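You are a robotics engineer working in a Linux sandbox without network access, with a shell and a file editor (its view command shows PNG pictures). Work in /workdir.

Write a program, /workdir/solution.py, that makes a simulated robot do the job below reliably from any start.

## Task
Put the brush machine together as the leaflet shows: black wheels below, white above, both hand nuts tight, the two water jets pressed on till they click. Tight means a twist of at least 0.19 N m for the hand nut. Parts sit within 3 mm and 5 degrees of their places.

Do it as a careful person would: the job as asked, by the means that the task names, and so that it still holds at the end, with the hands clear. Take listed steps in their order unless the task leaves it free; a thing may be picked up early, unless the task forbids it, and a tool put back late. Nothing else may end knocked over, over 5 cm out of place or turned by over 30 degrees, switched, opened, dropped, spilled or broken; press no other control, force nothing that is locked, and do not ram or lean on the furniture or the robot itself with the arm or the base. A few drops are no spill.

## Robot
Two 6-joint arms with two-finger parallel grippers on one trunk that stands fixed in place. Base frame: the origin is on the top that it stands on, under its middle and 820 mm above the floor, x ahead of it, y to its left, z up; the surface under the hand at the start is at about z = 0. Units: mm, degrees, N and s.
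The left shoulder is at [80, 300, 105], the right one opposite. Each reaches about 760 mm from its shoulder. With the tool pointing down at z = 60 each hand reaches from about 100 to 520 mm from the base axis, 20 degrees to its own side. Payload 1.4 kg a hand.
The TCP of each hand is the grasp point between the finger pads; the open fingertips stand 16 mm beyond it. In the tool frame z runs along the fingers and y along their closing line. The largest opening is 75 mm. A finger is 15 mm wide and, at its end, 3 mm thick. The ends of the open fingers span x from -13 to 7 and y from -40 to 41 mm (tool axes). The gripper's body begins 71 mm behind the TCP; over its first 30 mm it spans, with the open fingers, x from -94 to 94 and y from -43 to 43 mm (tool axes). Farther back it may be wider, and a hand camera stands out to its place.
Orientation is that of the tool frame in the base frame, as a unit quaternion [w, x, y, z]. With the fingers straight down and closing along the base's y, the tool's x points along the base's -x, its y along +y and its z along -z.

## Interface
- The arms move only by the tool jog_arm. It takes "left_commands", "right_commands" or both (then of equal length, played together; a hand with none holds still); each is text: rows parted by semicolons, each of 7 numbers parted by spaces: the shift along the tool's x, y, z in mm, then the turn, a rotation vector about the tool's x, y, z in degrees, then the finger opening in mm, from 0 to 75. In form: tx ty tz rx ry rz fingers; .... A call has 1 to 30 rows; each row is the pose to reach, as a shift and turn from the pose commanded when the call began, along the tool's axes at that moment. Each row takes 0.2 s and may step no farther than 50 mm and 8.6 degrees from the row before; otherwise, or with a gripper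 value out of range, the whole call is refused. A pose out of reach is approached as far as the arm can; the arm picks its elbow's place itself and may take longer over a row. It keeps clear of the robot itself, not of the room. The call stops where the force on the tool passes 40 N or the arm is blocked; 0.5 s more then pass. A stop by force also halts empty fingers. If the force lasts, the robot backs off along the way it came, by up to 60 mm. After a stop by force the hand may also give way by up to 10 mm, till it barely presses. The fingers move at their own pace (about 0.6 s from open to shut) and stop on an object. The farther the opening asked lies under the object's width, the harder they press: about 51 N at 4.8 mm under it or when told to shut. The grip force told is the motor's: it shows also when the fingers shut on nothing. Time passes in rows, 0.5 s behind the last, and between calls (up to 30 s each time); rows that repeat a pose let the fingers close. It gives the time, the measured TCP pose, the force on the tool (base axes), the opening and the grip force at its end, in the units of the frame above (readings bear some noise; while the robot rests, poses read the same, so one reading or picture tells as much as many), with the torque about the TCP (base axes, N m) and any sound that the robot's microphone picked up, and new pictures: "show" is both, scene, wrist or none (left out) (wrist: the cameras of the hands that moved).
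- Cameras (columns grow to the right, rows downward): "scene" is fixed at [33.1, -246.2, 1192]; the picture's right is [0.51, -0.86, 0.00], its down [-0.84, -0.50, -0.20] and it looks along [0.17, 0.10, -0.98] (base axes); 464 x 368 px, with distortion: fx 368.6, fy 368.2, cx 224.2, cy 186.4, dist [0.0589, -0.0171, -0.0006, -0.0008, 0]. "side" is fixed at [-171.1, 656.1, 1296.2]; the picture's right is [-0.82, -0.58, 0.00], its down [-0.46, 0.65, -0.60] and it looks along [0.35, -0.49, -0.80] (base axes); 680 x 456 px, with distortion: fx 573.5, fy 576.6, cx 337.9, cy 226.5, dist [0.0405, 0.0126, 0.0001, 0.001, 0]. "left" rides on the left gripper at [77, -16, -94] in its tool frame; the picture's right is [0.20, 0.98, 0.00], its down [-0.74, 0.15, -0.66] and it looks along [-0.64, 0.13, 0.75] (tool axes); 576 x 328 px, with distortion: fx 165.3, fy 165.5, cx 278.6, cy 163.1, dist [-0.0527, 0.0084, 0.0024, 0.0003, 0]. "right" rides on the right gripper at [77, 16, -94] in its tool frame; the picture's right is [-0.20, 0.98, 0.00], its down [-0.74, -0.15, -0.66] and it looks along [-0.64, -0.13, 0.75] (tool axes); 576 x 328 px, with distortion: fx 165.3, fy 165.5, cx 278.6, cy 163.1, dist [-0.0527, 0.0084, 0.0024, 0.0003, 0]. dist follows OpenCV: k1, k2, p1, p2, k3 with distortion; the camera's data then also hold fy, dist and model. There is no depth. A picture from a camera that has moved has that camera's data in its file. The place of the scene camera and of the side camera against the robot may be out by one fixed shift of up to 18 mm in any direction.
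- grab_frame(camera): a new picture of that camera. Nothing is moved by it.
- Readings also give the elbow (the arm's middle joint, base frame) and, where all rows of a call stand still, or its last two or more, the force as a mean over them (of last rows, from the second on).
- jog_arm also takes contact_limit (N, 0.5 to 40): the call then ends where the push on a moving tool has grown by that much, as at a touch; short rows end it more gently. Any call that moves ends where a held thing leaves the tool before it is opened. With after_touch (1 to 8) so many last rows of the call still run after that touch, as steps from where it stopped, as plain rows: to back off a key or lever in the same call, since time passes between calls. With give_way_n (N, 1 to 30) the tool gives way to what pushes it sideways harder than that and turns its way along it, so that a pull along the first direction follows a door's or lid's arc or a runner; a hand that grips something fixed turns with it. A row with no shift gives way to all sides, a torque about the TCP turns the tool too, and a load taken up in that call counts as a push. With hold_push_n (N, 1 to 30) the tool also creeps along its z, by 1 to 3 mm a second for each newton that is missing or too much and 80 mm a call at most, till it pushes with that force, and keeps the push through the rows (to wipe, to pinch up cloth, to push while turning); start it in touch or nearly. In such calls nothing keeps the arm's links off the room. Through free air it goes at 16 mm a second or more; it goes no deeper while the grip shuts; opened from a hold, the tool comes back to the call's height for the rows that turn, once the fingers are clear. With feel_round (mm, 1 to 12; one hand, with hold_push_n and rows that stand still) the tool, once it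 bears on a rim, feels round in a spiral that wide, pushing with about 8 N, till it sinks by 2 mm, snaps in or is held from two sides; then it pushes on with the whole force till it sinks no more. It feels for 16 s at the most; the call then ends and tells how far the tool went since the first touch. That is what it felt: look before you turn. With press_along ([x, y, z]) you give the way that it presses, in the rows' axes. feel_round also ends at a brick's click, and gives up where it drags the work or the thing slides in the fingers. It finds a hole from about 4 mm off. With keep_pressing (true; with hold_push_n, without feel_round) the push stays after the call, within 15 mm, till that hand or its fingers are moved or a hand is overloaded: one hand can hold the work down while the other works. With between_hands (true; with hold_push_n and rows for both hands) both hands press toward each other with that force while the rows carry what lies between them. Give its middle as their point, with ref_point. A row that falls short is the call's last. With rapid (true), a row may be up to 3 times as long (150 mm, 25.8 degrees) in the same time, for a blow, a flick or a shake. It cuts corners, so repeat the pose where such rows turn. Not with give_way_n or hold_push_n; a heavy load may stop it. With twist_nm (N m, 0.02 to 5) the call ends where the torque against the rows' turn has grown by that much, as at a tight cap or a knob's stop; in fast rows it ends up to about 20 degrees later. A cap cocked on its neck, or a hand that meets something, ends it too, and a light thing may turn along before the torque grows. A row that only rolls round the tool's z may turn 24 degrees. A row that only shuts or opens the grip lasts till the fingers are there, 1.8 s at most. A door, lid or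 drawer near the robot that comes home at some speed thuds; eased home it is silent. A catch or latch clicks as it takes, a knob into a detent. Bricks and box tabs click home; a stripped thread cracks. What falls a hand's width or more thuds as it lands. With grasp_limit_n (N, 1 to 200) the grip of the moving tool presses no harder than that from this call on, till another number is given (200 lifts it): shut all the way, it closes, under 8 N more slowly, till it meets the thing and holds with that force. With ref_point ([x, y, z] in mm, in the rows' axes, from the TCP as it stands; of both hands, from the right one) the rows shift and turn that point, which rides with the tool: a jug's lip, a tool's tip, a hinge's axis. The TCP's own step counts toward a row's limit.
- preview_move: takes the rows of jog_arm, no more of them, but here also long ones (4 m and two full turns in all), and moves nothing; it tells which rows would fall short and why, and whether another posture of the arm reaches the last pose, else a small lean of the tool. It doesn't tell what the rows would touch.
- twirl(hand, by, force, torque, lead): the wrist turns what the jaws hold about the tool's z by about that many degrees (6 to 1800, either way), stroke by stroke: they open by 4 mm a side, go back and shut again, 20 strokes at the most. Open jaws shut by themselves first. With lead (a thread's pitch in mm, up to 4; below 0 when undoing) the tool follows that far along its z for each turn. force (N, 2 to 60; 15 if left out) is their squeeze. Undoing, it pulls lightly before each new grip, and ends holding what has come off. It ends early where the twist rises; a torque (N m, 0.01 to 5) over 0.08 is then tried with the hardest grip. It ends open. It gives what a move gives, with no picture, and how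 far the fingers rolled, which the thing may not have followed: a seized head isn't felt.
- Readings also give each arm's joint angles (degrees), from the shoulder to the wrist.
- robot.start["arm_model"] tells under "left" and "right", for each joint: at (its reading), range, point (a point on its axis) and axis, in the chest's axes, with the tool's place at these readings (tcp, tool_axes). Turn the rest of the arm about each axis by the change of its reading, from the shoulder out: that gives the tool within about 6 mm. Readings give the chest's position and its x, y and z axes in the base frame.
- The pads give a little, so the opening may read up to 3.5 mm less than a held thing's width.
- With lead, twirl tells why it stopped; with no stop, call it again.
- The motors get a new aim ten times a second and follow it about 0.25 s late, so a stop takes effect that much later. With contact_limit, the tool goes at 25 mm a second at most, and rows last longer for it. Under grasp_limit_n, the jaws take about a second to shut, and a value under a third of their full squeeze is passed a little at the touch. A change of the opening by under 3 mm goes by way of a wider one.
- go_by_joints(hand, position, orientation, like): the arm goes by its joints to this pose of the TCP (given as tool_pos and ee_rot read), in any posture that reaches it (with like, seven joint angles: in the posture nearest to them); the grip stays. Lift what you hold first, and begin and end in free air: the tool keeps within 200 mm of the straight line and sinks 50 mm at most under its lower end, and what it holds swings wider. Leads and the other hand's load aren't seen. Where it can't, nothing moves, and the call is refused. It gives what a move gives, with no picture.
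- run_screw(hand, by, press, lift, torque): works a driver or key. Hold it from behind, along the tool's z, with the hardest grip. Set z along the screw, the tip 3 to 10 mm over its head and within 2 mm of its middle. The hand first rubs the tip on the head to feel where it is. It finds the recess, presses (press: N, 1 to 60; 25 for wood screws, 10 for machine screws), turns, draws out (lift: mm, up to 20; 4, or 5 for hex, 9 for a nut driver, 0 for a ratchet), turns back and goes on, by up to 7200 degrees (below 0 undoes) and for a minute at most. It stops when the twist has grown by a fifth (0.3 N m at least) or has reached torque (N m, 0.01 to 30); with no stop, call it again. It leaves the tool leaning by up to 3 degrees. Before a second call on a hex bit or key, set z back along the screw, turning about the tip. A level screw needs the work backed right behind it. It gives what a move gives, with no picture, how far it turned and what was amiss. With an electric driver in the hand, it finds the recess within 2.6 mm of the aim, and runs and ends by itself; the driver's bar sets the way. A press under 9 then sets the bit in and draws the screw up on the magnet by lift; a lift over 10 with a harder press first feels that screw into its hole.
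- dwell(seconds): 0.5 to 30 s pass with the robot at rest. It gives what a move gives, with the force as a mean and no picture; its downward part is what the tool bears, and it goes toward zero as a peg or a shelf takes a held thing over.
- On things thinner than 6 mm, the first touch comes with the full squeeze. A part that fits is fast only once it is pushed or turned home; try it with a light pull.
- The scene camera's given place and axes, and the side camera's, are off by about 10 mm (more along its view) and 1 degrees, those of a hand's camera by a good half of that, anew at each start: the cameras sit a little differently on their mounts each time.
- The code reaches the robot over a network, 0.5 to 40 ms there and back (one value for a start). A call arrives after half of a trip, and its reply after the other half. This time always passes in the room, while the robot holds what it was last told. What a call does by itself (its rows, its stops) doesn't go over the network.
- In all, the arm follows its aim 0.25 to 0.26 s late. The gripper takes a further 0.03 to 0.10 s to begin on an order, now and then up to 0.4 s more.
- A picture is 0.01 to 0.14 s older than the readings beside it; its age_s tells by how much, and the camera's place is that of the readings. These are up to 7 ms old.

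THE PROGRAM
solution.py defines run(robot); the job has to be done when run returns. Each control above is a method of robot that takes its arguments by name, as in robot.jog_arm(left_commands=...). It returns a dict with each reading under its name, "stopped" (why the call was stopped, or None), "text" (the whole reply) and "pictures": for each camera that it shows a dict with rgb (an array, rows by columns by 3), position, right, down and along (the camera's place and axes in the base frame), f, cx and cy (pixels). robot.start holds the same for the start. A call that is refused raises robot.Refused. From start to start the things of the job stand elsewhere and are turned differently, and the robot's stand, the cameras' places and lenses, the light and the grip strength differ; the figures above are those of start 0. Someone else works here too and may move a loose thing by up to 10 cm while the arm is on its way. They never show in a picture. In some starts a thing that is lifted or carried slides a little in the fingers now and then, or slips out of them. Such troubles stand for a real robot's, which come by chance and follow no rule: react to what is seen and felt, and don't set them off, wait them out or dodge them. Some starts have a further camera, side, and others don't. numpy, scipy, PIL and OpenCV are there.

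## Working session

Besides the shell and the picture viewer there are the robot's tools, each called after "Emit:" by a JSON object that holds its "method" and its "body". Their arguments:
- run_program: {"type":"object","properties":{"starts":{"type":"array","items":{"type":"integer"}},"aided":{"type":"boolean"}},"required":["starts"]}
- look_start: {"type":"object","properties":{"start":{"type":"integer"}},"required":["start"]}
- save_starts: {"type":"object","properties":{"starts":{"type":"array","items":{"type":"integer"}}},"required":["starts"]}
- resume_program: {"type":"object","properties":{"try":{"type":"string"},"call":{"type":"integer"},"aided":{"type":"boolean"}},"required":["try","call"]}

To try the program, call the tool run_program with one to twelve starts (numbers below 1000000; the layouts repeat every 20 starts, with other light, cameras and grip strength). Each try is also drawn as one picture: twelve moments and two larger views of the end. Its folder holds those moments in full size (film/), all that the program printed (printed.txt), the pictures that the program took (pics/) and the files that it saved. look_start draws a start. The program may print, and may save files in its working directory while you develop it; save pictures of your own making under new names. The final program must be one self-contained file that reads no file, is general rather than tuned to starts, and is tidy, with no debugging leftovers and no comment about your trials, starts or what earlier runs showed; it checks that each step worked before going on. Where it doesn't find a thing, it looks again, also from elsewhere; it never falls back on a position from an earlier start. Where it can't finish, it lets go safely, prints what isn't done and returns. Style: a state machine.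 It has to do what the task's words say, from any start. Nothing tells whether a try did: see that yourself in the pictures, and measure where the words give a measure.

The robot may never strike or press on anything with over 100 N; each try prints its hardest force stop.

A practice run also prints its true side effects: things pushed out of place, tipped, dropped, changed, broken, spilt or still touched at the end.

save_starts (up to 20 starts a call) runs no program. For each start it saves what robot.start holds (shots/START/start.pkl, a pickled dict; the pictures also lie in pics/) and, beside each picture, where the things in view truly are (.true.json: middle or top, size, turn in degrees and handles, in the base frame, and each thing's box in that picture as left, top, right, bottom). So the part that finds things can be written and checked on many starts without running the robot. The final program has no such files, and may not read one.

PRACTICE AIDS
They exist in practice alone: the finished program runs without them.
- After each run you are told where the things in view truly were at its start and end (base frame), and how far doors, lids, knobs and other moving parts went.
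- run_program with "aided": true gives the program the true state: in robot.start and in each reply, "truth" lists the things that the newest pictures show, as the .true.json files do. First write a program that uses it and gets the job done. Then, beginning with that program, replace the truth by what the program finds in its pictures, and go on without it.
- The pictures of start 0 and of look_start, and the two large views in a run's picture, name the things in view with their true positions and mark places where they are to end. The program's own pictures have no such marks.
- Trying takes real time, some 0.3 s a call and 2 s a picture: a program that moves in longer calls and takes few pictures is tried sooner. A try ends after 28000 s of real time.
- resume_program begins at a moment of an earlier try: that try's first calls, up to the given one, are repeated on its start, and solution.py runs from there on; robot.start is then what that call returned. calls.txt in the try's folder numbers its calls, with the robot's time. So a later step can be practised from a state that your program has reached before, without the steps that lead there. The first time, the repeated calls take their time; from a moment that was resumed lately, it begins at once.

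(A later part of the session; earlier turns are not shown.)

Emit:
{"method": "run_program", "body": {"starts": [113,125,122,74], "aided": true}}

```text
start 113: the program ran to its end; ended at 477 s after 278 calls; force stops 0; side effects: none; picture: runs/017_start113/film.png
truly, at the start (base frame, mm): brush machine base middle [354.0, -166.0, 113.0], turned -90.0 degrees; splash pan middle [428.0, 326.0, 21.0], turned -93.0 degrees; sole brush middle [424.0, -361.0, 30.0], turned -90.0 degrees; splash guard middle [519.0, -466.0, 70.0], turned -90.0 degrees; black brush wheel middle [319.0, 396.0, 29.0], turned -93.0 degrees; spacer ring middle [235.0, 401.0, 19.0], turned -93.0 degrees; white brush wheel middle [429.0, -449.0, 29.0], turned -90.0 degrees; clamp disc middle [331.0, -376.0, 17.0], turned -90.0 degrees; black brush wheel middle [313.0, 277.0, 29.0], turned -93.0 degrees; spacer ring middle [231.0, 331.0, 19.0], turned -93.0 degrees; white brush wheel middle [429.0, -554.0, 29.0], turned -90.0 degrees; clamp disc middle [331.0, -456.0, 17.0], turned -90.0 degrees; hand nut middle [267.0, -476.0, 23.0], turned -90.0 degrees; water jet middle [228.0, 266.0, 27.0], turned -93.0 degrees; hand nut middle [267.0, -556.0, 23.0], turned -90.0 degrees; water jet middle [225.0, 211.0, 27.0], turned -93.0 degrees
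truly, at the end (base frame, mm): brush machine base middle [354.0, -167.0, 113.0], turned -90.0 degrees; splash pan middle [428.0, 326.0, 21.0], turned -93.0 degrees; sole brush middle [424.0, -362.0, 30.0], turned -90.0 degrees; splash guard middle [428.0, -167.0, 140.0], turned 90.0 degrees; black brush wheel middle [319.0, 396.0, 29.0], turned -93.0 degrees; spacer ring middle [235.0, 401.0, 19.0], turned -93.0 degrees; white brush wheel middle [429.0, -450.0, 29.0], turned -90.0 degrees; clamp disc middle [331.0, -377.0, 17.0], turned -90.0 degrees; black brush wheel middle [313.0, 277.0, 29.0], turned -93.0 degrees; spacer ring middle [231.0, 331.0, 19.0], turned -93.0 degrees; white brush wheel middle [429.0, -555.0, 29.0], turned -90.0 degrees; clamp disc middle [331.0, -457.0, 17.0], turned -90.0 degrees; hand nut middle [267.0, -477.0, 23.0], turned -90.0 degrees; water jet middle [228.0, 266.0, 27.0], turned -93.0 degrees; hand nut middle [267.0, -557.0, 23.0], turned -90.0 degrees; water jet middle [225.0, 211.0, 27.0], turned -93.0 degrees
278 477 The brush machine is together.

start 125: the program ran to its end; ended at 630 s after 380 calls; force stops 0; side effects: none; picture: runs/017_start125/film.png
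truly, at the start (base frame, mm): brush machine base middle [354.0, -166.0, 113.0], turned -90.0 degrees; splash pan middle [463.0, 325.0, 21.0], turned -88.0 degrees; sole brush middle [424.0, -361.0, 30.0], turned -90.0 degrees; splash guard middle [519.0, -466.0, 70.0], turned -90.0 degrees; black brush wheel middle [347.0, 385.0, 29.0], turned -88.0 degrees; spacer ring middle [263.0, 382.0, 19.0], turned -88.0 degrees; white brush wheel middle [429.0, -449.0, 29.0], turned -90.0 degrees; clamp disc middle [331.0, -376.0, 17.0], turned -90.0 degrees; black brush wheel middle [352.0, 265.0, 29.0], turned -88.0 degrees; spacer ring middle [266.0, 312.0, 19.0], turned -88.0 degrees; white brush wheel middle [429.0, -554.0, 29.0], turned -90.0 degrees; clamp disc middle [331.0, -456.0, 17.0], turned -90.0 degrees; hand nut middle [267.0, -476.0, 23.0], turned -90.0 degrees; water jet middle [269.0, 247.0, 27.0], turned -88.0 degrees; hand nut middle [267.0, -556.0, 23.0], turned -90.0 degrees; water jet middle [271.0, 192.0, 27.0], turned -88.0 degrees
truly, at the end (base frame, mm): brush machine base middle [354.0, -167.0, 113.0], turned -90.0 degrees; splash pan middle [463.0, 325.0, 21.0], turned -88.0 degrees; sole brush middle [424.0, -362.0, 30.0], turned -90.0 degrees; splash guard middle [428.0, -168.0, 140.0], turned 90.0 degrees; black brush wheel middle [347.0, 385.0, 29.0], turned -88.0 degrees; spacer ring middle [263.0, 382.0, 19.0], turned -88.0 degrees; white brush wheel middle [429.0, -450.0, 29.0], turned -90.0 degrees; clamp disc middle [331.0, -377.0, 17.0], turned -90.0 degrees; black brush wheel middle [352.0, 265.0, 29.0], turned -88.0 degrees; spacer ring middle [266.0, 312.0, 19.0], turned -88.0 degrees; white brush wheel middle [429.0,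 -555.0, 29.0], turned -90.0 degrees; clamp disc middle [331.0, -457.0, 17.0], turned -90.0 degrees; hand nut middle [267.0, -477.0, 23.0], turned -90.0 degrees; water jet middle [269.0, 247.0, 27.0], turned -88.0 degrees; hand nut middle [267.0, -557.0, 23.0], turned -90.0 degrees; water jet middle [271.0, 192.0, 27.0], turned -88.0 degrees
93 184 lower: the splash guard has missed its guide
222 384 lower: the splash guard has missed its guide
380 630 The brush machine is together.

start 122: the program ran to its end; ended at 324 s after 162 calls; force stops 0; side effects: none; picture: runs/017_start122/film.png
truly, at the start (base frame, mm): brush machine base middle [354.0, -166.0, 113.0], turned -90.0 degrees; splash pan middle [449.0, 336.0, 21.0], turned -89.0 degrees; sole brush middle [424.0, -361.0, 30.0], turned -90.0 degrees; splash guard middle [519.0, -466.0, 70.0], turned -90.0 degrees; black brush wheel middle [334.0, 399.0, 29.0], turned -89.0 degrees; spacer ring middle [250.0, 397.0, 19.0], turned -89.0 degrees; white brush wheel middle [429.0, -449.0, 29.0], turned -90.0 degrees; clamp disc middle [331.0, -376.0, 17.0], turned -90.0 degrees; black brush wheel middle [337.0, 279.0, 29.0], turned -89.0 degrees; spacer ring middle [252.0, 327.0, 19.0], turned -89.0 degrees; white brush wheel middle [429.0, -554.0, 29.0], turned -90.0 degrees; clamp disc middle [331.0, -456.0, 17.0], turned -90.0 degrees; hand nut middle [267.0, -476.0, 23.0], turned -90.0 degrees; water jet middle [253.0, 262.0, 27.0], turned -89.0 degrees; hand nut middle [267.0, -556.0, 23.0], turned -90.0 degrees; water jet middle [254.0, 207.0, 27.0], turned -89.0 degrees
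truly, at the end (base frame, mm): brush machine base middle [354.0, -167.0, 113.0], turned -90.0 degrees; splash pan middle [449.0, 336.0, 21.0], turned -89.0 degrees; sole brush middle [424.0, -362.0, 30.0], turned -90.0 degrees; splash guard middle [427.0, -167.0, 140.0], turned 90.0 degrees; black brush wheel middle [334.0, 399.0, 29.0], turned -89.0 degrees; spacer ring middle [250.0, 397.0, 19.0], turned -89.0 degrees; white brush wheel middle [429.0, -450.0, 29.0], turned -90.0 degrees; clamp disc middle [331.0, -377.0, 17.0], turned -90.0 degrees; black brush wheel middle [337.0, 279.0, 29.0], turned -89.0 degrees; spacer ring middle [252.0, 327.0, 19.0], turned -89.0 degrees; white brush wheel middle [429.0, -555.0, 29.0], turned -90.0 degrees; clamp disc middle [331.0, -457.0, 17.0], turned -90.0 degrees; hand nut middle [267.0, -477.0, 23.0], turned -90.0 degrees; water jet middle [253.0, 262.0, 27.0], turned -89.0 degrees; hand nut middle [267.0, -557.0, 23.0], turned -90.0 degrees; water jet middle [254.0, 207.0, 27.0], turned -89.0 degrees
68 132 bring: the right arm was stopped: stopped in row 8 (right hand): the held thing left the tool; the commanded pose is now the measured one
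162 324 The brush machine is together.

start 74: the program ran to its end; ended at 438 s after 255 calls; force stops 0; side effects: none; picture: runs/017_start74/film.png
truly, at the start (base frame, mm): brush machine base middle [354.0, -166.0, 113.0], turned -90.0 degrees; splash pan middle [440.0, 339.0, 21.0], turned -82.0 degrees; sole brush middle [424.0, -361.0, 30.0], turned -90.0 degrees; splash guard middle [519.0, -466.0, 70.0], turned -90.0 degrees; black brush wheel middle [319.0, 387.0, 29.0], turned -82.0 degrees; spacer ring middle [236.0, 375.0, 19.0], turned -82.0 degrees; white brush wheel middle [429.0, -449.0, 29.0], turned -90.0 degrees; clamp disc middle [331.0, -376.0, 17.0], turned -90.0 degrees; black brush wheel middle [336.0, 269.0, 29.0], turned -82.0 degrees; spacer ring middle [246.0, 306.0, 19.0], turned -82.0 degrees; white brush wheel middle [429.0, -554.0, 29.0], turned -90.0 degrees; clamp disc middle [331.0, -456.0, 17.0], turned -90.0 degrees; hand nut middle [267.0, -476.0, 23.0], turned -90.0 degrees; water jet middle [255.0, 242.0, 27.0], turned -82.0 degrees; hand nut middle [267.0, -556.0, 23.0], turned -90.0 degrees; water jet middle [263.0, 187.0, 27.0], turned -82.0 degrees
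truly, at the end (base frame, mm): brush machine base middle [354.0, -167.0, 113.0], turned -90.0 degrees; splash pan middle [440.0, 339.0, 21.0], turned -82.0 degrees; sole brush middle [424.0, -362.0, 30.0], turned -90.0 degrees; splash guard middle [428.0, -167.0, 140.0], turned 90.0 degrees; black brush wheel middle [319.0, 387.0, 29.0], turned -82.0 degrees; spacer ring middle [236.0, 375.0, 19.0], turned -82.0 degrees; white brush wheel middle [429.0, -450.0, 29.0], turned -90.0 degrees; clamp disc middle [331.0, -377.0, 17.0], turned -90.0 degrees; black brush wheel middle [336.0, 269.0, 29.0], turned -82.0 degrees; spacer ring middle [246.0, 306.0, 19.0], turned -82.0 degrees; white brush wheel middle [429.0, -555.0, 29.0], turned -90.0 degrees; clamp disc middle [331.0, -457.0, 17.0], turned -90.0 degrees; hand nut middle [267.0, -477.0, 23.0], turned -90.0 degrees; water jet middle [255.0, 242.0, 27.0], turned -82.0 degrees; hand nut middle [267.0, -557.0, 23.0], turned -90.0 degrees; water jet middle [263.0, 187.0, 27.0], turned -82.0 degrees
255 438 The brush machine is together.
```

```bash
cd /workdir; for s in 113 125 122 74; do echo == $s; grep -E " IN |TROUBLE|lower to|stir|> (slot_in|lower|recover)" runs/017_start$s/trace.txt | cut -c1-150 | head -60; done
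```

```text
== 113
75 152 > slot_in
88 180   lower to 44.0 (2,) h 46.0 off [-1.2 -2.9 45.9 -0.2 -6.1  0.5] F[-6.3 -0.7 -0.1] w5.7 T[ 420. -165.  185.] y91.0 t6
89 182   lower to 45.0 (0,) h 48.0 off [-1.9  7.3 48.3  0.9 -6.   0.7] F[-7.2  1.7 -5.9] w5.7 T[ 420. -171.  187.] y91.0 t7
90 184   lower to 34.0 (2,) h 37.6 off [ 1.2  5.8 37.8  1.1 -5.6 -0.2] F[-0.6  1.2  2.8] w5.7 T[ 423. -170.  177.] y90.0 t6
90 184 > lower
91 186   lower to 25.8  h 30.1 off [ 1.1 -0.9 30.1  0.4 -3.7 -0.2] F[-7.8 -1.7 -7. ] w5.7 T[ 425. -168.  169.] y90.0 t3
92 187   lower to 25.8 {'push': 2} h 26.0 off [ 1.1 -1.3 26.  -0.  -3.1 -0.2] F[-6.7  0.2 -4.1] w5.7 T[ 426. -168.  165.] y90.0 t3
93 189   lower to 14.0  h 18.8 off [ 1.1 -1.3 18.8 -0.1 -2.  -0.1] F[-6.1  0.5 -4.2] w5.7 T[ 427. -168.  158.] y90.0 t2
94 190   lower to 14.0 {'push': 2} h 14.6 off [ 0.6 -1.7 14.6 -0.3 -1.5 -0.2] F[ 1.7 -0.6  1.5] w5.7 T[ 427. -167.  154.] y90.0 t1
95 191   lower to 2.6  h 6.3 off [ 0.4 -0.1  6.3 -0.1 -0.4  0.1] F[1.3 1.  1.7] w5.7 T[ 428. -167.  145.] y90.0 t0
96 192   lower to 2.6 {'push': 2} h 0.8 off [ 0.4 -0.6  0.8 -0.4 -0.1  0.1] F[ 0.2 -0.4  1.8] w5.7 T[ 428. -167.  140.] y90.0 t0
98 192 IN (0, 0) troubles 0
99 195   lower to 12.1 (0,) h 9.0 off [ 0.2  0.1  9.  -0.1 -0.4 -0.1] F[ 0.2  0.1 -5.1] w5.7 T[ 428. -167.  148.] y90.0 t0
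100 196   lower to 21.0 (0,) h 17.3 off [ 0.8 -0.6 17.3  0.1 -2.2 -0.2] F[ 8.  -1.2  2.7] w5.7 T[ 427. -167.  156.] y90.0 t2
101 198   lower to 29.3 (0,) h 23.6 off [ 1.1 -0.7 23.6  0.1 -2.6 -0.1] F[ 0.4 -0.9 -4.4] w5.7 T[ 426. -167.  163.] y90.0 t2
102 200   lower to 35.6 (0,) h 32.5 off [ 1.1  0.6 32.5 -0.  -4.4 -0.2] F[6.5 0.3 3.2] w5.7 T[ 425. -166.  172.] y90.0 t4
103 201   lower to 44.5 (0,) h 41.7 off [ 0.3  0.  41.7 -0.  -5.2 -0. ] F[-0.6 -0.4 -5.3] w5.7 T[ 423. -167.  180.] y90.0 t5
104 203   lower to 53.7 (0,) h 51.7 off [ 0.5  0.7 51.7  0.2 -8.1 -0. ] F[ 8.7 -1.3  3.3] w5.7 T[ 421. -166.  190.] y90.0 t8
105 205   lower to 63.7 (0,) h 60.4 off [-0.6 -0.1 60.4  0.1 -8.2 -0.2] F[-4.9 -0.9 -6.3] w5.7 T[ 419. -167.  199.] y90.0 t8
110 208 > slot_in
123 235   lower to 44.0 (2,) h 46.5 off [-0.5 -2.  46.4 -0.7 -5.9 -0. ] F[-4.5  0.3 -2.6] w5.7 T[ 421. -162.  185.] y91.0 t6
124 237   lower to 45.0 (0,) h 46.8 off [-1.9  5.2 47.1  0.5 -5.8  0.7] F[ 0.8  2.1 -0.2] w5.7 T[ 420. -170.  186.] y91.0 t6
125 239   lower to 34.0 (2,) h 36.2 off [ 1.2  4.2 36.3  0.8 -5.2 -0.3] F[0.2 2.  2. ] w5.7 T[ 423. -170.  175.] y90.0 t6
125 239 > lower
126 241   lower to 24.3  h 29.1 off [ 1.2 -1.5 29.1  0.4 -3.5 -0.3] F[-7.  -2.2 -6.5] w5.7 T[ 425. -166.  168.] y90.0 t3
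127 242   lower to 24.3 {'push': 2} h 23.7 off [ 1.2 -3.6 23.7 -0.6 -2.9 -0.2] F[-1.9 -0.4  0.4] w5.7 T[ 426. -167.  163.] y90.0 t3
128 244   lower to 11.7  h 16.5 off [ 1.1 -1.1 16.5 -0.2 -1.  -0.1] F[-8.3  0.8 -5.8] w5.7 T[ 428. -166.  155.] y90.0 t1
129 245   lower to 11.7 {'push': 2} h 11.8 off [ 0.6 -0.9 11.8 -0.4 -0.2  0. ] F[-5.3  0.1 -4. ] w5.7 T[ 428. -165.  151.] y90.0 t0
130 246   lower to -0.2  h 0.4 off [ 0.6 -1.5  0.4 -0.1 -0.2 -0.2] F[8.2 1.2 3.9] w5.7 T[ 428. -166.  140.] y90.0 t0
132 246 IN (0, 2.5) troubles 0
133 248   lower to 11.9 (0,) h 7.4 off [ 0.1 -1.1  7.4  0.  -0.5 -0.2] F[ 0.  -1.5 -4.7] w5.7 T[ 427. -166.  147.] y90.0 t0
134 250   lower to 19.4 (0,) h 17.5 off [ 0.1 -1.3 17.5 -0.  -0.9 -0.3] F[-1.7 -0.7 -4.7] w5.7 T[ 427. -166.  157.] y90.0 t1
135 252   lower to 29.5 (0,) h 26.5 off [ 0.8 -1.3 26.5 -0.  -2.7 -0.4] F[ 7.4 -1.5  3.1] w5.7 T[ 426. -166.  166.] y90.0 t2
136 254   lower to 38.5 (0,) h 36.6 off [ 0.6 -1.4 36.6 -0.1 -5.  -0.3] F[ 7.5 -0.3  2.1] w5.7 T[ 424. -166.  175.] y90.0 t5
137 255   lower to 48.6 (0,) h 45.4 off [ 0.  -1.7 45.4 -0.  -5.4 -0.1] F[-0.4  0.1 -5.3] w5.7 T[ 423. -166.  184.] y90.0 t5
138 257   lower to 57.4 (0,) h 55.8 off [ 1.3  1.  55.8  0.3 -8.3 -0.3] F[ 7.1 -0.4  3.6] w5.7 T[ 421. -164.  194.] y90.0 t8
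139 258   lower to 65.0 (0,) h 64.5 off [-0.3  0.4 64.5  0.2 -8.5  0. ] F[-6.4 -0.1 -5.9] w5.7 T[ 419. -164.  203.] y90.0 t8
144 261 > slot_in
149 272   lower to 44.0 (2,) h 47.2 off [-1.7 -3.1 47.1 -0.8 -6.1  0.3] F[-0.2  1.6  1.5] w5.7 T[ 420. -168.  186.] y91.0 t6
150 274   lower to 45.0 (0,) h 48.9 off [-2.2  9.8 49.4  1.4 -6.   0.8] F[-2.4  2.2 -2.4] w5.7 T[ 420. -171.  188.] y92.0 t7
151 276   lower to 34.0 (2,) h 42.0 off [-0.6  8.  42.3  1.7 -5.8  0.5] F[1.8 0.9 6.4] w5.7 T[ 421. -171.  181.] y91.0 t7
151 276 > lower
152 278   lower to 30.3  h 37.4 off [ 1.   1.8 37.4  1.1 -4.1 -0.1] F[-6.8 -0.6 -5.2] w5.7 T[ 424. -168.  176.] y90.0 t4
153 279   lower to 30.3 {'push': 2} h 37.1 off [ 0.9  1.3 37.1  0.9 -4.1 -0.2] F[-3.5  0.4 -1.4] w5.7 T[ 424. -168.  176.] y90.0 t4
154 280   lower to 37.1  h 37.5 off [ 0.3  1.6 37.5  0.6 -5.2 -0.2] F[ 7.3 -0.7  2.9] w5.7 T[ 423. -168.  176.] y90.0 t5
158 288   lower to 32.6  h 33.0 off [ 0.6  1.9 33.  -0.2 -4.8 -0.1] F[7.2 1.7 2.1] w5.7 T[ 424. -168.  172.] y90.0 t5
158 288   stir to 36.8 (2, 4) h 33.0 off [ 0.6  1.9 33.  -0.2 -4.8 -0.1] F[7.2 1.7 2.1] w5.7 T[ 424. -168.  172.] y90.0 t5
159 289   lower to 21.0  h 29.5 off [ 1.1  2.1 29.5  0.5 -3.9 -0.2] F[-6.4  2.1 -4.5] w5.7 T[ 425. -168.  168.] y90.0 t4
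160 291   lower to 21.0 {'push': 2} h 26.4 off [ 0.9  1.9 26.4  0.4 -3.8 -0.2] F[1.  1.5 2.1] w5.7 T[ 425. -168.  165.] y90.0 t4
161 292   lower to 26.4  h 30.8 off [ 1.   1.9 30.8  0.5 -3.8 -0.2] F[-8.5  1.7 -7.5] w5.7 T[ 425. -168.  169.] y90.0 t4
165 299   lower to 16.6  h 20.2 off [ 0.9  1.8 20.2  0.4 -1.9 -0.1] F[-7.8  1.7 -6.3] w5.7 T[ 426. -168.  159.] y90.0 t2
165 299   stir to 29.7 (3.5, 5.5) h 20.2 off [ 0.9  1.8 20.2  0.4 -1.9 -0.1] F[-7.8  1.7 -6.3] w5.7 T[ 426. -168.  159.] y90.0 t2
166 301   lower to 8.2  h 16.5 off [ 1.   1.3 16.5  0.3 -1.4 -0.2] F[-7.1  0.8 -5.6] w5.7 T[ 427. -168.  156.] y90.0 t1
167 302   lower to 8.2 {'push': 2} h 11.8 off [ 1.   1.4 11.8  0.2 -0.6 -0.1] F[-7.5  1.  -4.6] w5.7 T[ 428. -168.  151.] y90.0 t1
168 303   lower to 11.8  h 11.6 off [ 0.3  1.9 11.6  0.3 -0.8 -0. ] F[8.2 0.7 2.9] w5.7 T[ 428. -168.  151.] y90.0 t1
172 310   lower to 4.3  h 10.1 off [ 0.7  2.5 10.1  0.4 -0.5  0.1] F[-8.6  1.8 -6. ] w5.7 T[ 428. -168.  149.] y90.0 t1
172 310   stir to 10.7 (2, 4) h 10.1 off [ 0.7  2.5 10.1  0.4 -0.5  0.1] F[-8.6  1.8 -6. ] w5.7 T[ 428. -168.  149.] y90.0 t1
173 312   lower to -1.0  h 1.9 off [ 0.1  2.1  1.9  0.4 -0.2 -0. ] F[5.  0.8 3. ] w5.7 T[ 428. -168.  141.] y90.0 t1
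175 312 IN (0, -2.5) troubles 0
176 313   lower to 13.3 (0,) h 11.8 off [ 0.6  2.7 11.8  0.6 -1.1  0.1] F[-1.  -0.2 -5.9] w5.7 T[ 427. -168.  151.] y90.0 t1
== 125
73 147 > slot_in
86 175   lower to 44.0 (2,) h 46.6 off [-0.1 -2.8 46.5 -0.4 -5.9 -0.1] F[-5.9  0.2 -2.8] w5.5 T[ 421. -165.  185.] y91.0 t6
87 177   lower to 45.0 (0,) h 46.5 off [-1.7  6.7 46.8  1.  -5.6  0.5] F[3.2 1.9 1.3] w5.5 T[ 420. -171.  186.] y91.0 t7
88 179   lower to 34.0 (2,) h 42.0 off [-0.9  7.9 42.3  1.9 -5.2  0.3] F[ 3.9 -1.8  9. ] w5.5 T[ 422. -168.  182.] y91.0 t7
88 179 > lower
89 181   lower to 30.3  h 45.2 off [ 0.3  6.6 45.2  2.6 -4.3  0.3] F[-7.5 -2.7 -2.5] w5.5 T[ 423. -162.  184.] y91.0 t5
90 183   lower to 30.3 {'push': 2} h 43.8 off [ 0.1  6.5 43.8  2.5 -4.2 -0. ] F[ 2.  -1.6 10. ] w5.5 T[ 423. -161.  183.] y90.0 t5
91 184   lower to 43.8  h 45.8 off [-0.1  7.5 45.8  2.1 -5.3  0.2] F[7.4 0.8 4.3] w5.5 T[ 422. -160.  185.] y91.0 t6
93 184 TROUBLE lower: the splash guard has missed its guide
93 184 > recover
95 187   lower to 58.4 (0,) h 55.9 off [ 2.4  0.4 55.9  0.3 -8.6  0.2] F[ 7.5 -0.3  2.9] w5.5 T[ 422. -166.  194.] y91.0 t8
96 188   lower to 65.0 (0,) h 64.7 off [-1.4 -0.6 64.7  0.2 -8.1 -0.1] F[-5.4 -0.9 -6.8] w5.5 T[ 419. -167.  203.] y90.0 t8
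102 191 > slot_in
115 220   lower to 44.0 (2,) h 46.8 off [-1.1 -2.7 46.8 -0.6 -5.9  0. ] F[-3.9  0.4 -1.5] w5.5 T[ 421. -165.  185.] y91.0 t6
116 221   lower to 45.0 (0,) h 47.5 off [-2.5  7.1 47.8  1.2 -5.6  0.4] F[3.2 1.  3.1] w5.5 T[ 420. -171.  187.] y91.0 t7
117 223   lower to 34.0 (2,) h 42.5 off [-1.9  7.5 42.8  1.7 -5.4  0.5] F[ 3.1 -1.1  9.3] w5.5 T[ 421. -170.  182.] y91.0 t7
117 223 > lower
118 225   lower to 30.8  h 42.9 off [ 0.1  8.4 42.9  3.4 -5.6 -0.3] F[ 1.4 -2.7  6. ] w5.5 T[ 423. -161.  182.] y90.0 t6
119 227   lower to 30.8 {'push': 2} h 42.6 off [ 0.2  7.6 42.6  3.2 -5.5 -0.4] F[ 1.  -2.6  7.7] w5.5 T[ 423. -161.  182.] y90.0 t6
120 228   lower to 42.6  h 48.4 off [ 0.2  3.2 48.4  1.2 -6.1  0.1] F[-5.1 -1.6 -4.9] w5.5 T[ 422. -165.  187.] y91.0 t6
124 236   lower to 48.2  h 48.1 off [ 1.  -0.1 48.1  0.3 -7.7 -0.3] F[ 7.2 -0.4  4.2] w5.5 T[ 422. -167.  187.] y90.0 t7
124 236   stir to 47.0 (2, 4) h 48.1 off [ 1.  -0.1 48.1  0.3 -7.7 -0.3] F[ 7.2 -0.4  4.2] w5.5 T[ 422. -167.  187.] y90.0 t7
125 237   lower to 36.1  h 41.4 off [ 0.5 -0.6 41.4  0.2 -5.8 -0.3] F[-7.6 -0.2 -6. ] w5.5 T[ 422. -167.  180.] y90.0 t6
126 238   lower to 36.1 {'push': 2} h 37.8 off [ 0.3 -1.2 37.8 -0.1 -5.4 -0.3] F[-3.9  0.  -3.3] w5.5 T[ 423. -168.  176.] y90.0 t5
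127 240   lower to 25.8  h 32.6 off [ 0.7 -1.3 32.6  0.  -4.  -0.4] F[-6.4  0.7 -4. ] w5.5 T[ 425. -168.  171.] y90.0 t4
128 242   lower to 25.8 {'push': 2} h 29.0 off [ 0.2 -1.3 29.  -0.2 -3.4 -0.3] F[-2.9 -1.3 -2.8] w5.5 T[ 425. -168.  168.] y90.0 t3
129 242   lower to 29.0  h 31.7 off [ 0.9 -1.3 31.7 -0.1 -3.6 -0.4] F[-7.1  0.  -7.4] w5.5 T[ 425. -168.  170.] y90.0 t3
133 250   lower to 20.5  h 24.9 off [ 1.7 -1.3 24.9 -0.3 -3.2 -0.4] F[-9.   0.7 -6.9] w5.5 T[ 426. -168.  164.] y90.0 t3
133 250   stir to 30.1 (3.5, 5.5) h 24.9 off [ 1.7 -1.3 24.9 -0.3 -3.2 -0.4] F[-9.   0.7 -6.9] w5.5 T[ 426. -168.  164.] y90.0 t3
134 251   lower to 12.9  h 18.1 off [ 1.  -1.1 18.1 -0.4 -2.1 -0.3] F[-4.6  0.1 -3.4] w5.5 T[ 427. -167.  158.] y90.0 t2
135 252   lower to 12.9 {'push': 2} h 17.1 off [ 1.2 -1.2 17.1 -0.4 -2.  -0.3] F[-3.   0.9 -0.8] w5.5 T[ 427. -167.  157.] y90.0 t2
136 253   lower to 17.1  h 15.2 off [ 0.7 -1.  15.2 -0.2 -2.3 -0.3] F[ 8.1 -0.6  3.1] w5.5 T[ 427. -167.  155.] y90.0 t2
140 260   lower to 7.8  h 11.9 off [ 0.6 -1.3 11.9 -0.3 -0.6 -0.3] F[-7.4  1.2 -5. ] w5.5 T[ 428. -168.  151.] y90.0 t0
140 260   stir to 14.9 (2, 4) h 11.9 off [ 0.6 -1.3 11.9 -0.3 -0.6 -0.3] F[-7.4  1.2 -5. ] w5.5 T[ 428. -168.  151.] y90.0 t0
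141 262   lower to -0.1  h 1.0 off [ 0.1  0.2  1.  -0.  -0.3 -0.1] F[ 4.2 -0.3  2. ] w5.5 T[ 428. -167.  140.] y90.0 t0
143 262 IN (0, 0) troubles 1
144 264   lower to 13.3 (0,) h 12.0 off [ 1.1 -0.9 12.  -0.  -1.1 -0.3] F[ 1.5 -0.3 -3.9] w5.5 T[ 427. -167.  151.] y90.0 t1
145 266   lower to 24.0 (0,) h 20.7 off [ 0.9 -1.1 20.7  0.1 -2.4 -0.3] F[-1.7 -0.7 -5.5] w5.5 T[ 426. -168.  159.] y90.0 t2
146 267   lower to 32.7 (0,) h 31.8 off [ 0.5  0.3 31.8  0.2 -4.6 -0.4] F[ 8.3 -0.4  3. ] w5.5 T[ 424. -166.  170.] y90.0 t4
147 269   lower to 43.8 (0,) h 41.0 off [ 0.3 -1.  41.   0.1 -5.1 -0.2] F[-1.7 -0.4 -5.7] w5.5 T[ 423. -167.  179.] y90.0 t5
148 271   lower to 53.0 (0,) h 52.2 off [ 1.9 -0.  52.2  0.4 -8.3 -0.2] F[ 7.6 -0.3  3.6] w5.5 T[ 422. -166.  190.] y90.0 t8
149 272   lower to 64.2 (0,) h 64.6 off [ 0.1 -0.3 64.6  0.4 -8.5 -0.1] F[-5.  -2.  -6.3] w5.5 T[ 420. -167.  202.] y90.0 t8
154 275 > slot_in
159 286   lower to 44.0 (2,) h 47.5 off [-1.3 -2.5 47.4 -0.6 -6.1  0.2] F[-4.5  1.1 -2.1] w5.5 T[ 420. -162.  186.] y91.0 t6
160 288   lower to 45.0 (0,) h 46.1 off [-2.7  4.3 46.3  0.5 -5.7  0.8] F[-1.3  1.5 -1.6] w5.5 T[ 420. -170.  185.] y92.0 t6
161 290   lower to 34.0 (2,) h 43.0 off [-1.3  6.2 43.3  1.6 -5.5  0.3] F[-0.7 -0.9  5.2] w5.5 T[ 421. -168.  182.] y91.0 t7
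161 290 > lower
162 292   lower to 31.3  h 43.8 off [ 0.3  8.1 43.8  3.3 -5.8 -0.2] F[-3.2 -2.3 -0.1] w5.5 T[ 422. -159.  182.] y90.0 t7
163 294   lower to 31.3 {'push': 2} h 43.2 off [ 0.1  7.3 43.2  3.  -5.7 -0.3] F[ 1.  -0.7  5.9] w5.5 T[ 422. -158.  182.] y90.0 t7
164 295   lower to 43.2  h 49.4 off [-0.5  2.6 49.4  0.8 -6.2  0.1] F[-7.1 -2.5 -6.2] w5.5 T[ 421. -163.  188.] y91.0 t6
168 302   lower to 49.7  h 49.6 off [ 0.9  0.6 49.6  0.5 -8.   0.1] F[7.6 0.2 3.8] w5.5 T[ 422. -163.  188.] y91.0 t8
168 302   stir to 48.3 (2, 4) h 49.6 off [ 0.9  0.6 49.6  0.5 -8.   0.1] F[7.6 0.2 3.8] w5.5 T[ 422. -163.  188.] y91.0 t8
169 304   lower to 37.6  h 48.5 off [ 0.7  0.8 48.5  1.  -6.6 -0.2] F[-7.2  0.  -4.7] w5.5 T[ 422. -163.  187.] y90.0 t6
170 306   lower to 37.6 {'push': 2} h 47.9 off [-0.   1.3 47.9  0.9 -6.6 -0. ] F[ 1.5 -2.6  6.5] w5.5 T[ 422. -163.  187.] y90.0 t6
171 307   lower to 47.9  h 52.9 off [-1.7 -1.5 52.9  0.1 -6.3 -0.1] F[-7.6 -0.9 -6.9] w5.5 T[ 420. -165.  191.] y90.0 t6
175 314   lower to 41.9  h 47.2 off [ 0.3 -4.  47.2 -0.7 -6.5  0.1] F[-8.4 -0.5 -5.4] w5.5 T[ 422. -167.  187.] y91.0 t7
175 314   stir to 51.6 (3.5, 5.5) h 47.2 off [ 0.3 -4.  47.2 -0.7 -6.5  0.1] F[-8.4 -0.5 -5.4] w5.5 T[ 422. -167.  187.] y91.0 t7
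176 316   lower to 35.2  h 45.1 off [ 1.1 -1.7 45.1 -0.4 -6.5  0. ] F[0.4 0.7 6.5] w5.5 T[ 423. -167.  186.] y90.0 t6
177 318   lower to 35.2 {'push': 2} h 44.4 off [ 1.  -2.7 44.4 -0.5 -6.4 -0.1] F[3.5 2.  9.6] w5.5 T[ 423. -167.  186.] y90.0 t6
178 318   lower to 44.4  h 46.7 off [ 0.3 -0.6 46.7  0.  -6.4  0.1] F[-8.4 -0.6 -6.2] w5.5 T[ 422. -166.  187.] y90.0 t6
== 122
68 132 TROUBLE bring: the right arm was stopped: stopped in row 8 (right hand): the held thing left the tool; the commanded pose is now the measured o
68 132 > recover
100 220 > slot_in
105 231   lower to 44.0 (2,) h 45.9 off [-0.2 -2.9 45.8 -0.4 -7.8  0.1] F[-7.7  0.1 -4.1] w5.2 T[ 419. -166.  184.] y91.0 t8
106 232   lower to 45.0 (0,) h 44.0 off [-1.1  7.  44.3  1.1 -8.8  0.4] F[6.8 2.3 3.5] w5.2 T[ 418. -171.  183.] y91.0 t9
107 234   lower to 34.0 (2,) h 42.2 off [ 0.2  5.1 42.4  0.8 -7.7  0.3] F[-5.9  1.3 -0.8] w5.2 T[ 420. -170.  181.] y91.0 t8
107 234 > lower
108 236   lower to 30.4  h 37.0 off [ 1.4 -0.7 37.   0.3 -7.3  0. ] F[-7.1 -1.3 -3.4] w5.2 T[ 422. -167.  175.] y90.0 t7
109 238   lower to 30.4 {'push': 2} h 34.6 off [ 1.1 -1.2 34.6 -0.3 -7.1  0.1] F[-0.5  0.2  4.3] w5.2 T[ 422. -167.  173.] y90.0 t7
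110 238   lower to 34.6  h 35.1 off [ 1.3 -1.1 35.1 -0.2 -7.1  0.1] F[-5.6 -1.6 -5. ] w5.2 T[ 422. -167.  173.] y90.0 t7
114 245   lower to 32.8  h 32.9 off [ 0.7 -1.2 32.9 -0.3 -6.7  0. ] F[-3.6 -0.1 -3.4] w5.2 T[ 422. -168.  172.] y90.0 t6
114 245   stir to 34.7 (2, 4) h 32.9 off [ 0.7 -1.2 32.9 -0.3 -6.7  0. ] F[-3.6 -0.1 -3.4] w5.2 T[ 422. -168.  172.] y90.0 t6
115 247   lower to 20.9  h 32.1 off [ 0.8 -0.  32.1 -0.1 -6.5 -0.1] F[-0.3  0.5  6.5] w5.2 T[ 422. -168.  172.] y90.0 t6
116 248   lower to 20.9 {'push': 2} h 31.2 off [ 0.9 -0.5 31.2 -0.1 -6.6 -0.1] F[ 1.9 -1.4  9.3] w5.2 T[ 423. -167.  171.] y90.0 t6
117 249   lower to 31.2  h 32.1 off [ 1.8  0.1 32.1  0.1 -6.8  0.1] F[-4.5 -1.  -6.9] w5.2 T[ 423. -167.  171.] y90.0 t6
121 256   lower to 30.3  h 30.8 off [ 1.9 -0.5 30.7 -0.3 -6.6 -0.1] F[-6.4  1.1 -6.2] w5.2 T[ 423. -167.  170.] y90.0 t6
121 256   stir to 31.9 (3.5, 5.5) h 30.8 off [ 1.9 -0.5 30.7 -0.3 -6.6 -0.1] F[-6.4  1.1 -6.2] w5.2 T[ 423. -167.  170.] y90.0 t6
122 258   lower to 18.8  h 28.9 off [ 2.1  0.1 28.9  0.5 -6.5 -0.2] F[ 4.3 -0.2  8.9] w5.3 T[ 423. -167.  170.] y90.0 t5
123 259   lower to 18.8 {'push': 2} h 28.5 off [ 2.4 -0.  28.5  0.4 -6.6 -0.1] F[ 2.7 -1.5  9.6] w5.2 T[ 423. -167.  170.] y90.0 t5
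124 260   lower to 28.5  h 29.6 off [ 2.8  0.6 29.6  0.6 -6.7 -0.1] F[-5.2 -0.5 -4.9] w5.2 T[ 423. -167.  169.] y90.0 t5
128 267   lower to 29.3  h 29.4 off [ 0.9 -0.  29.4  0.  -6.3 -0. ] F[ 4.1  1.1 -0.1] w5.2 T[ 423. -167.  169.] y90.0 t5
128 267   stir to 30.0 (2, 4) h 29.4 off [ 0.9 -0.  29.4  0.  -6.3 -0. ] F[ 4.1  1.1 -0.1] w5.2 T[ 423. -167.  169.] y90.0 t5
129 269   lower to 17.4  h 28.1 off [ 1.9  0.3 28.1  0.2 -5.3 -0.1] F[-6.9 -0.1 -1.7] w5.2 T[ 424. -167.  168.] y90.0 t4
130 270   lower to 17.4 {'push': 2} h 26.9 off [ 1.2 -0.4 26.9  0.1 -5.2 -0.1] F[ 0.2 -0.6  6.6] w5.2 T[ 424. -167.  167.] y90.0 t4
131 271   lower to 26.9  h 27.1 off [ 1.2 -0.7 27.1  0.3 -5.6 -0.1] F[ 8.  -0.9  4.7] w5.2 T[ 424. -167.  167.] y90.0 t5
135 279   lower to 24.6  h 25.3 off [ 3.7  0.1 25.3 -0.1 -6.4 -0.4] F[ 0.5  1.9 -0.8] w5.3 T[ 424. -167.  165.] y90.0 t4
135 279   stir to 27.5 (5, 7) h 25.3 off [ 3.7  0.1 25.3 -0.1 -6.4 -0.4] F[ 0.5  1.9 -0.8] w5.3 T[ 424. -167.  165.] y90.0 t4
136 280   lower to 13.3  h 25.2 off [ 3.8  0.5 25.2  0.1 -5.7 -0.2] F[-6.9  0.7 -1.6] w5.3 T[ 425. -167.  165.] y90.0 t4
137 282   lower to 13.3 {'push': 2} h 24.1 off [ 3.3 -0.4 24.1  0.1 -5.5 -0.2] F[-0.6  0.1  5.1] w5.3 T[ 425. -167.  165.] y90.0 t4
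138 283   lower to 24.1  h 24.2 off [ 3.1  0.2 24.2  0.3 -5.8 -0.1] F[8.7 0.  5. ] w5.3 T[ 425. -167.  164.] y90.0 t4
142 290   lower to 13.5  h 12.9 off [ 1.4 -0.4 12.9 -0.3 -3.4 -0.2] F[7.9 2.7 4.8] w5.2 T[ 426. -167.  153.] y90.0 t2
142 290   stir to 24.7 (3.5, 5.5) h 12.9 off [ 1.4 -0.4 12.9 -0.3 -3.4 -0.2] F[7.9 2.7 4.8] w5.2 T[ 426. -167.  153.] y90.0 t2
143 291   lower to 0.9  h 4.0 off [ 2.  -0.2  4.   0.  -1.8  0. ] F[-7.1  0.  -5.1] w5.2 T[ 427. -168.  143.] y90.0 t1
144 292   lower to 0.9 {'push': 2} h 0.4 off [ 1.4 -0.7  0.4 -0.2 -1.2  0.1] F[-5.  -1.7 -3.1] w5.2 T[ 427. -168.  140.] y90.0 t0
146 292 IN (0, 0) troubles 1
147 294   lower to 12.9 (0,) h 6.3 off [ 0.3 -0.2  6.3  0.1 -2.7 -0.1] F[9.1 0.1 2.1] w5.2 T[ 427. -168.  146.] y90.0 t2
148 296   lower to 18.3 (0,) h 7.0 off [ 0.9 -1.   7.   0.1 -2.7 -0.2] F[-0.2 -1.1 -8.2] w5.2 T[ 427. -168.  146.] y90.0 t2
149 298   lower to 18.3 (-4,) h 11.0 off [ 0.2  0.5 11.   0.6 -2.8 -0.2] F[ 0.1 -1.3 -9. ] w5.2 T[ 426. -167.  150.] y90.0 t2
150 299   lower to 23.0 (0,) h 11.4 off [ 0.5  0.1 11.4  0.4 -2.9 -0.3] F[-1.3 -1.8 -8.8] w5.2 T[ 426. -167.  150.] y90.0 t2
151 301   lower to 23.0 (-4,) h 13.8 off [-0.  -0.5 13.8  0.5 -2.9 -0.3] F[  0.5  -3.3 -10.3] w5.2 T[ 426. -167.  152.] y90.0 t2
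152 302   lower to 23.0 (-8,) h 16.9 off [-0.6 -0.1 16.9  0.7 -2.9 -0.2] F[  0.6  -4.2 -12.7] w5.2 T[ 426. -167.  154.] y90.0 t3
153 304   lower to 28.9 (0,) h 16.6 off [ 1.3 -1.2 16.6  0.4 -4.5 -0.7] F[11.4 -0.5  1.7] w5.3 T[ 426. -167.  155.] y90.0 t3
154 306   lower to 28.9 (-4,) h 17.2 off [ 1.7 -0.9 17.2  0.5 -4.6 -0.6] F[ 3.7 -2.3 -9.1] w5.3 T[ 426. -167.  155.] y90.0 t3
155 307   lower to 28.9 (-8,) h 18.0 off [ 1.  -0.6 18.   0.7 -4.5 -0.6] F[  4.4  -2.5 -11.9] w5.3 T[ 426. -167.  155.] y90.0 t3
156 309   lower to 18.0  h 17.8 off [ 2.1 -1.5 17.8  0.2 -4.  -0.5] F[-6.9 -1.2 -6.1] w5.3 T[ 426. -167.  155.] y90.0 t3
162 324 TROUBLE The brush machine is together.
== 74
75 154 > slot_in
87 178   lower to 44.0 (2,) h 44.7 off [-1.2 -0.2 44.7  0.2 -1.9 -0.2] F[-2.9  1.   2.2] w5.4 T[ 426. -164.  183.] y90.0 t4
88 180   lower to 45.0 (0,) h 41.5 off [-0.4  7.9 41.9  1.2 -2.6  0.1] F[7.8 3.  3.2] w5.4 T[ 425. -171.  180.] y90.0 t5
89 181   lower to 34.0 (2,) h 37.3 off [-0.1  6.3 37.5  1.4 -1.9  0.1] F[-4.5  0.5 -2. ] w5.4 T[ 426. -170.  177.] y90.0 t4
89 181 > lower
90 183   lower to 25.5  h 28.4 off [-0.9  0.3 28.4  0.2  0.2  0. ] F[-7.  -2.5 -6.7] w5.4 T[ 428. -167.  167.] y90.0 t1
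91 185   lower to 16.4  h 13.5 off [-0.  -0.  13.5  0.1  0.6 -0.1] F[6.3 0.3 2.6] w5.4 T[ 429. -167.  152.] y90.0 t1
92 187   lower to 1.5  h 1.2 off [-0.6  0.4  1.2 -0.2  0.3 -0.2] F[ 8.  -0.4  4. ] w5.4 T[ 428. -167.  140.] y90.0 t1
94 187 IN (0, 0) troubles 0
95 189   lower to 13.6 (0,) h 13.5 off [ 0.  -0.7 13.5 -0.2 -0.2  0.2] F[-8.   1.5 -5.6] w5.4 T[ 428. -167.  152.] y90.0 t0
96 191   lower to 25.5 (0,) h 27.2 off [-1.  -0.  27.2 -0.2 -0.1 -0. ] F[-8.3 -0.6 -6.2] w5.4 T[ 428. -167.  166.] y90.0 t0
97 192   lower to 39.2 (0,) h 35.7 off [-0.1 -1.3 35.7 -0.2 -0.6 -0.1] F[-1.1  0.8 -5.2] w5.4 T[ 428. -167.  174.] y90.0 t0
98 194   lower to 47.7 (0,) h 42.5 off [ 0.4  0.6 42.5  0.1 -2.9 -0.1] F[ 7.6 -0.5  2.8] w5.4 T[ 426. -166.  180.] y90.0 t3
99 196   lower to 54.5 (0,) h 49.5 off [-0.8 -0.9 49.5  0.1 -3.1  0. ] F[-0.5  0.9 -4.3] w5.4 T[ 424. -167.  188.] y90.0 t3
100 198   lower to 61.5 (0,) h 57.0 off [ 1.9  0.8 57.   0.2 -5.7  0. ] F[ 6.7 -0.1  3.3] w5.4 T[ 425. -166.  195.] y90.0 t5
101 199   lower to 65.0 (0,) h 62.2 off [-1.7  0.5 62.2  0.  -5.3 -0.1] F[-2.3 -1.  -4.3] w5.4 T[ 422. -167.  200.] y90.0 t5
106 202 > slot_in
119 229   lower to 44.0 (2,) h 45.4 off [-1.1 -0.9 45.4 -0.3 -2.2 -0.1] F[-2.5 -0.6  1.2] w5.4 T[ 425. -162.  184.] y90.0 t3
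120 231   lower to 45.0 (0,) h 44.7 off [-0.8  5.7 45.   0.9 -3.4  0.2] F[7.  1.9 2.3] w5.4 T[ 425. -171.  183.] y91.0 t5
121 233   lower to 34.0 (2,) h 38.8 off [-0.5  4.5 38.9  0.9 -2.2  0.2] F[-6.   0.6 -3.4] w5.4 T[ 426. -170.  178.] y90.0 t4
121 233 > lower
122 235   lower to 26.9  h 31.2 off [-0.4 -0.8 31.2  0.1 -0.7  0.1] F[-8.6 -0.8 -6.4] w5.4 T[ 427. -166.  170.] y90.0 t1
123 236   lower to 26.9 {'push': 2} h 24.5 off [ 0.2 -3.  24.5 -0.4  0.2 -0.1] F[-5.7 -1.  -5.4] w5.4 T[ 429. -167.  163.] y90.0 t0
124 238   lower to 12.5  h 10.1 off [-0.4 -0.1 10.1 -0.3  0.2 -0. ] F[ 8.  -1.6  1.8] w5.4 T[ 429. -166.  148.] y90.0 t1
125 239   lower to -1.0  h 1.6 off [-0.  -1.   1.6 -0.3 -0.2 -0. ] F[6.8 1.2 3.5] w5.4 T[ 428. -166.  140.] y90.0 t0
127 239 IN (0, 2.5) troubles 0
128 241   lower to 13.6 (0,) h 16.3 off [-1.3  0.1 16.3 -0.2 -0.4  0.1] F[-6.1 -0.5 -6.3] w5.4 T[ 427. -166.  155.] y90.0 t0
129 243   lower to 28.3 (0,) h 33.2 off [-0.7 -1.2 33.2 -0.  -0.4 -0. ] F[-8.2  0.5 -6.1] w5.4 T[ 427. -166.  172.] y90.0 t1
130 244   lower to 45.2 (0,) h 44.0 off [ 0.1 -1.  44.   0.1 -3.3 -0.1] F[7.8 0.1 4. ] w5.4 T[ 426. -166.  182.] y90.0 t3
131 246   lower to 56.0 (0,) h 54.3 off [-0.9  0.2 54.3  0.2 -3.8  0.1] F[-1.6 -0.1 -5. ] w5.4 T[ 424. -165.  192.] y90.0 t3
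132 248   lower to 65.0 (0,) h 62.5 off [ 2.1  1.5 62.5  0.4 -6.2  0.1] F[ 7.5 -0.4  3.8] w5.4 T[ 425. -164.  201.] y90.0 t6
137 250 > slot_in
150 278   lower to 44.0 (2,) h 41.9 off [-0.7 -2.4 41.9 -0.6 -1.6 -0.2] F[-0.5  1.5  1.2] w5.4 T[ 426. -168.  180.] y90.0 t3
151 280   lower to 45.0 (0,) h 44.1 off [-0.9 11.1 44.6  1.9 -2.7  0.4] F[6.2 3.3 3.2] w5.4 T[ 425. -171.  182.] y91.0 t5
152 282   lower to 34.0 (2,) h 40.9 off [-1.6  8.7 41.3  2.2 -2.   0.4] F[-1.1 -0.1  4.5] w5.4 T[ 425. -171.  180.] y91.0 t5
152 282 > lower
153 284   lower to 29.3  h 33.3 off [-0.5  2.9 33.3  1.  -0.2  0.1] F[-6.7 -0.5 -5.5] w5.4 T[ 428. -168.  172.] y90.0 t1
154 285   lower to 29.3 {'push': 2} h 28.9 off [ 0.1  1.7 28.9  0.7  0.1 -0. ] F[0.  0.5 0.7] w5.4 T[ 428. -168.  167.] y90.0 t1
155 287   lower to 16.9  h 14.6 off [-0.5  3.6 14.6  0.4  0.5  0.2] F[ 7.5 -0.4  2.3] w5.4 T[ 429. -168.  152.] y90.0 t1
156 288   lower to 2.6  h 3.3 off [0.2 3.5 3.3 0.5 0.1 0.1] F[7.1 1.3 4. ] w5.4 T[ 429. -168.  142.] y90.0 t1
157 290   lower to -1.0  h 3.5 off [-0.1  3.3  3.5  0.6 -0.2  0. ] F[6.6 1.3 4.7] w5.4 T[ 428. -168.  142.] y90.0 t1
158 291   lower to -1.0 {'push': 2} h 0.2 off [ 0.5  4.   0.2  0.4 -0.3  0.2] F[1.7 2.5 4.8] w5.4 T[ 428. -168.  140.] y90.0 t0
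160 291 IN (0, -2.5) troubles 0
161 293   lower to 13.2 (0,) h 17.4 off [ 0.   3.2 17.4  0.7 -0.1  0.2] F[-7.2 -0.4 -5.6] w5.4 T[ 428. -168.  156.] y90.0 t1
162 294   lower to 29.4 (0,) h 32.7 off [-0.3  3.4 32.7  0.8 -0.5  0.2] F[-8.1 -1.1 -4.4] w5.4 T[ 428. -168.  172.] y90.0 t1
163 296   lower to 44.7 (0,) h 41.3 off [-0.2  2.7 41.3  0.6 -3.3 -0. ] F[ 7.1 -0.3  3.1] w5.4 T[ 425. -168.  179.] y90.0 t3
164 298   lower to 53.3 (0,) h 49.5 off [-1.7  2.3 49.5  0.7 -3.5  0.4] F[-0.9  0.6 -4.5] w5.4 T[ 424. -168.  188.] y91.0 t3
165 299   lower to 61.5 (0,) h 57.8 off [-1.   0.8 57.8 -0.  -5.6  0.1] F[ 6.1 -0.2  2.4] w5.4 T[ 422. -170.  196.] y90.0 t5
166 300   lower to 65.0 (0,) h 62.6 off [-3.2 -0.1 62.6 -0.1 -5.4 -0. ] F[ 0.   0.6 -3.9] w5.4 T[ 421. -170.  201.] y90.0 t5
171 303 > slot_in
179 319   lower to 44.0 (2,) h 45.7 off [-2.4 -2.5 45.6 -0.4 -2.1 -0.1] F[ 1.1 -0.7  2.4] w5.4 T[ 426. -165.  184.] y90.0 t3
180 320   lower to 45.0 (0,) h 43.6 off [-2.9  7.3 44.   1.1 -3.   0.3] F[6.9 1.9 3.1] w5.4 T[ 425. -171.  182.] y91.0 t5
181 322   lower to 34.0 (2,) h 38.7 off [-2.3  6.2 38.9  1.2 -2.1  0.2] F[-5.3  0.6 -2.5] w5.4 T[ 426. -170.  178.] y90.0 t4
181 322 > lower
182 324   lower to 26.9  h 31.7 off [-2.6  0.9 31.7  0.3 -0.2 -0. ] F[-8.3 -0.4 -6.3] w5.4 T[ 428. -166.  170.] y90.0 t1
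183 326   lower to 26.9 {'push': 2} h 28.6 off [-1.7 -1.  28.6 -0.2  0.  -0.1] F[-2.2  1.1 -1.4] w5.4 T[ 429. -168.  167.] y90.0 t0
184 327   lower to 16.6  h 13.1 off [-2.2 -0.6 13.1 -0.2  0.7 -0.1] F[7.8 1.2 1.9] w5.4 T[ 429. -167.  151.] y90.0 t1
185 329   lower to 1.1  h 1.7 off [-2.  -0.7  1.7 -0.3  0.6 -0.2] F[7.6 1.6 3.9] w5.4 T[ 429. -167.  140.] y90.0 t1
188 330   lower to -1.0  h 1.5 off [-1.9 -0.7  1.5 -0.1  0.2 -0.1] F[6.5 0.7 4.9] w5.4 T[ 429. -167.  140.] y90.0 t1
188 330 IN (2, 1) troubles 0
```

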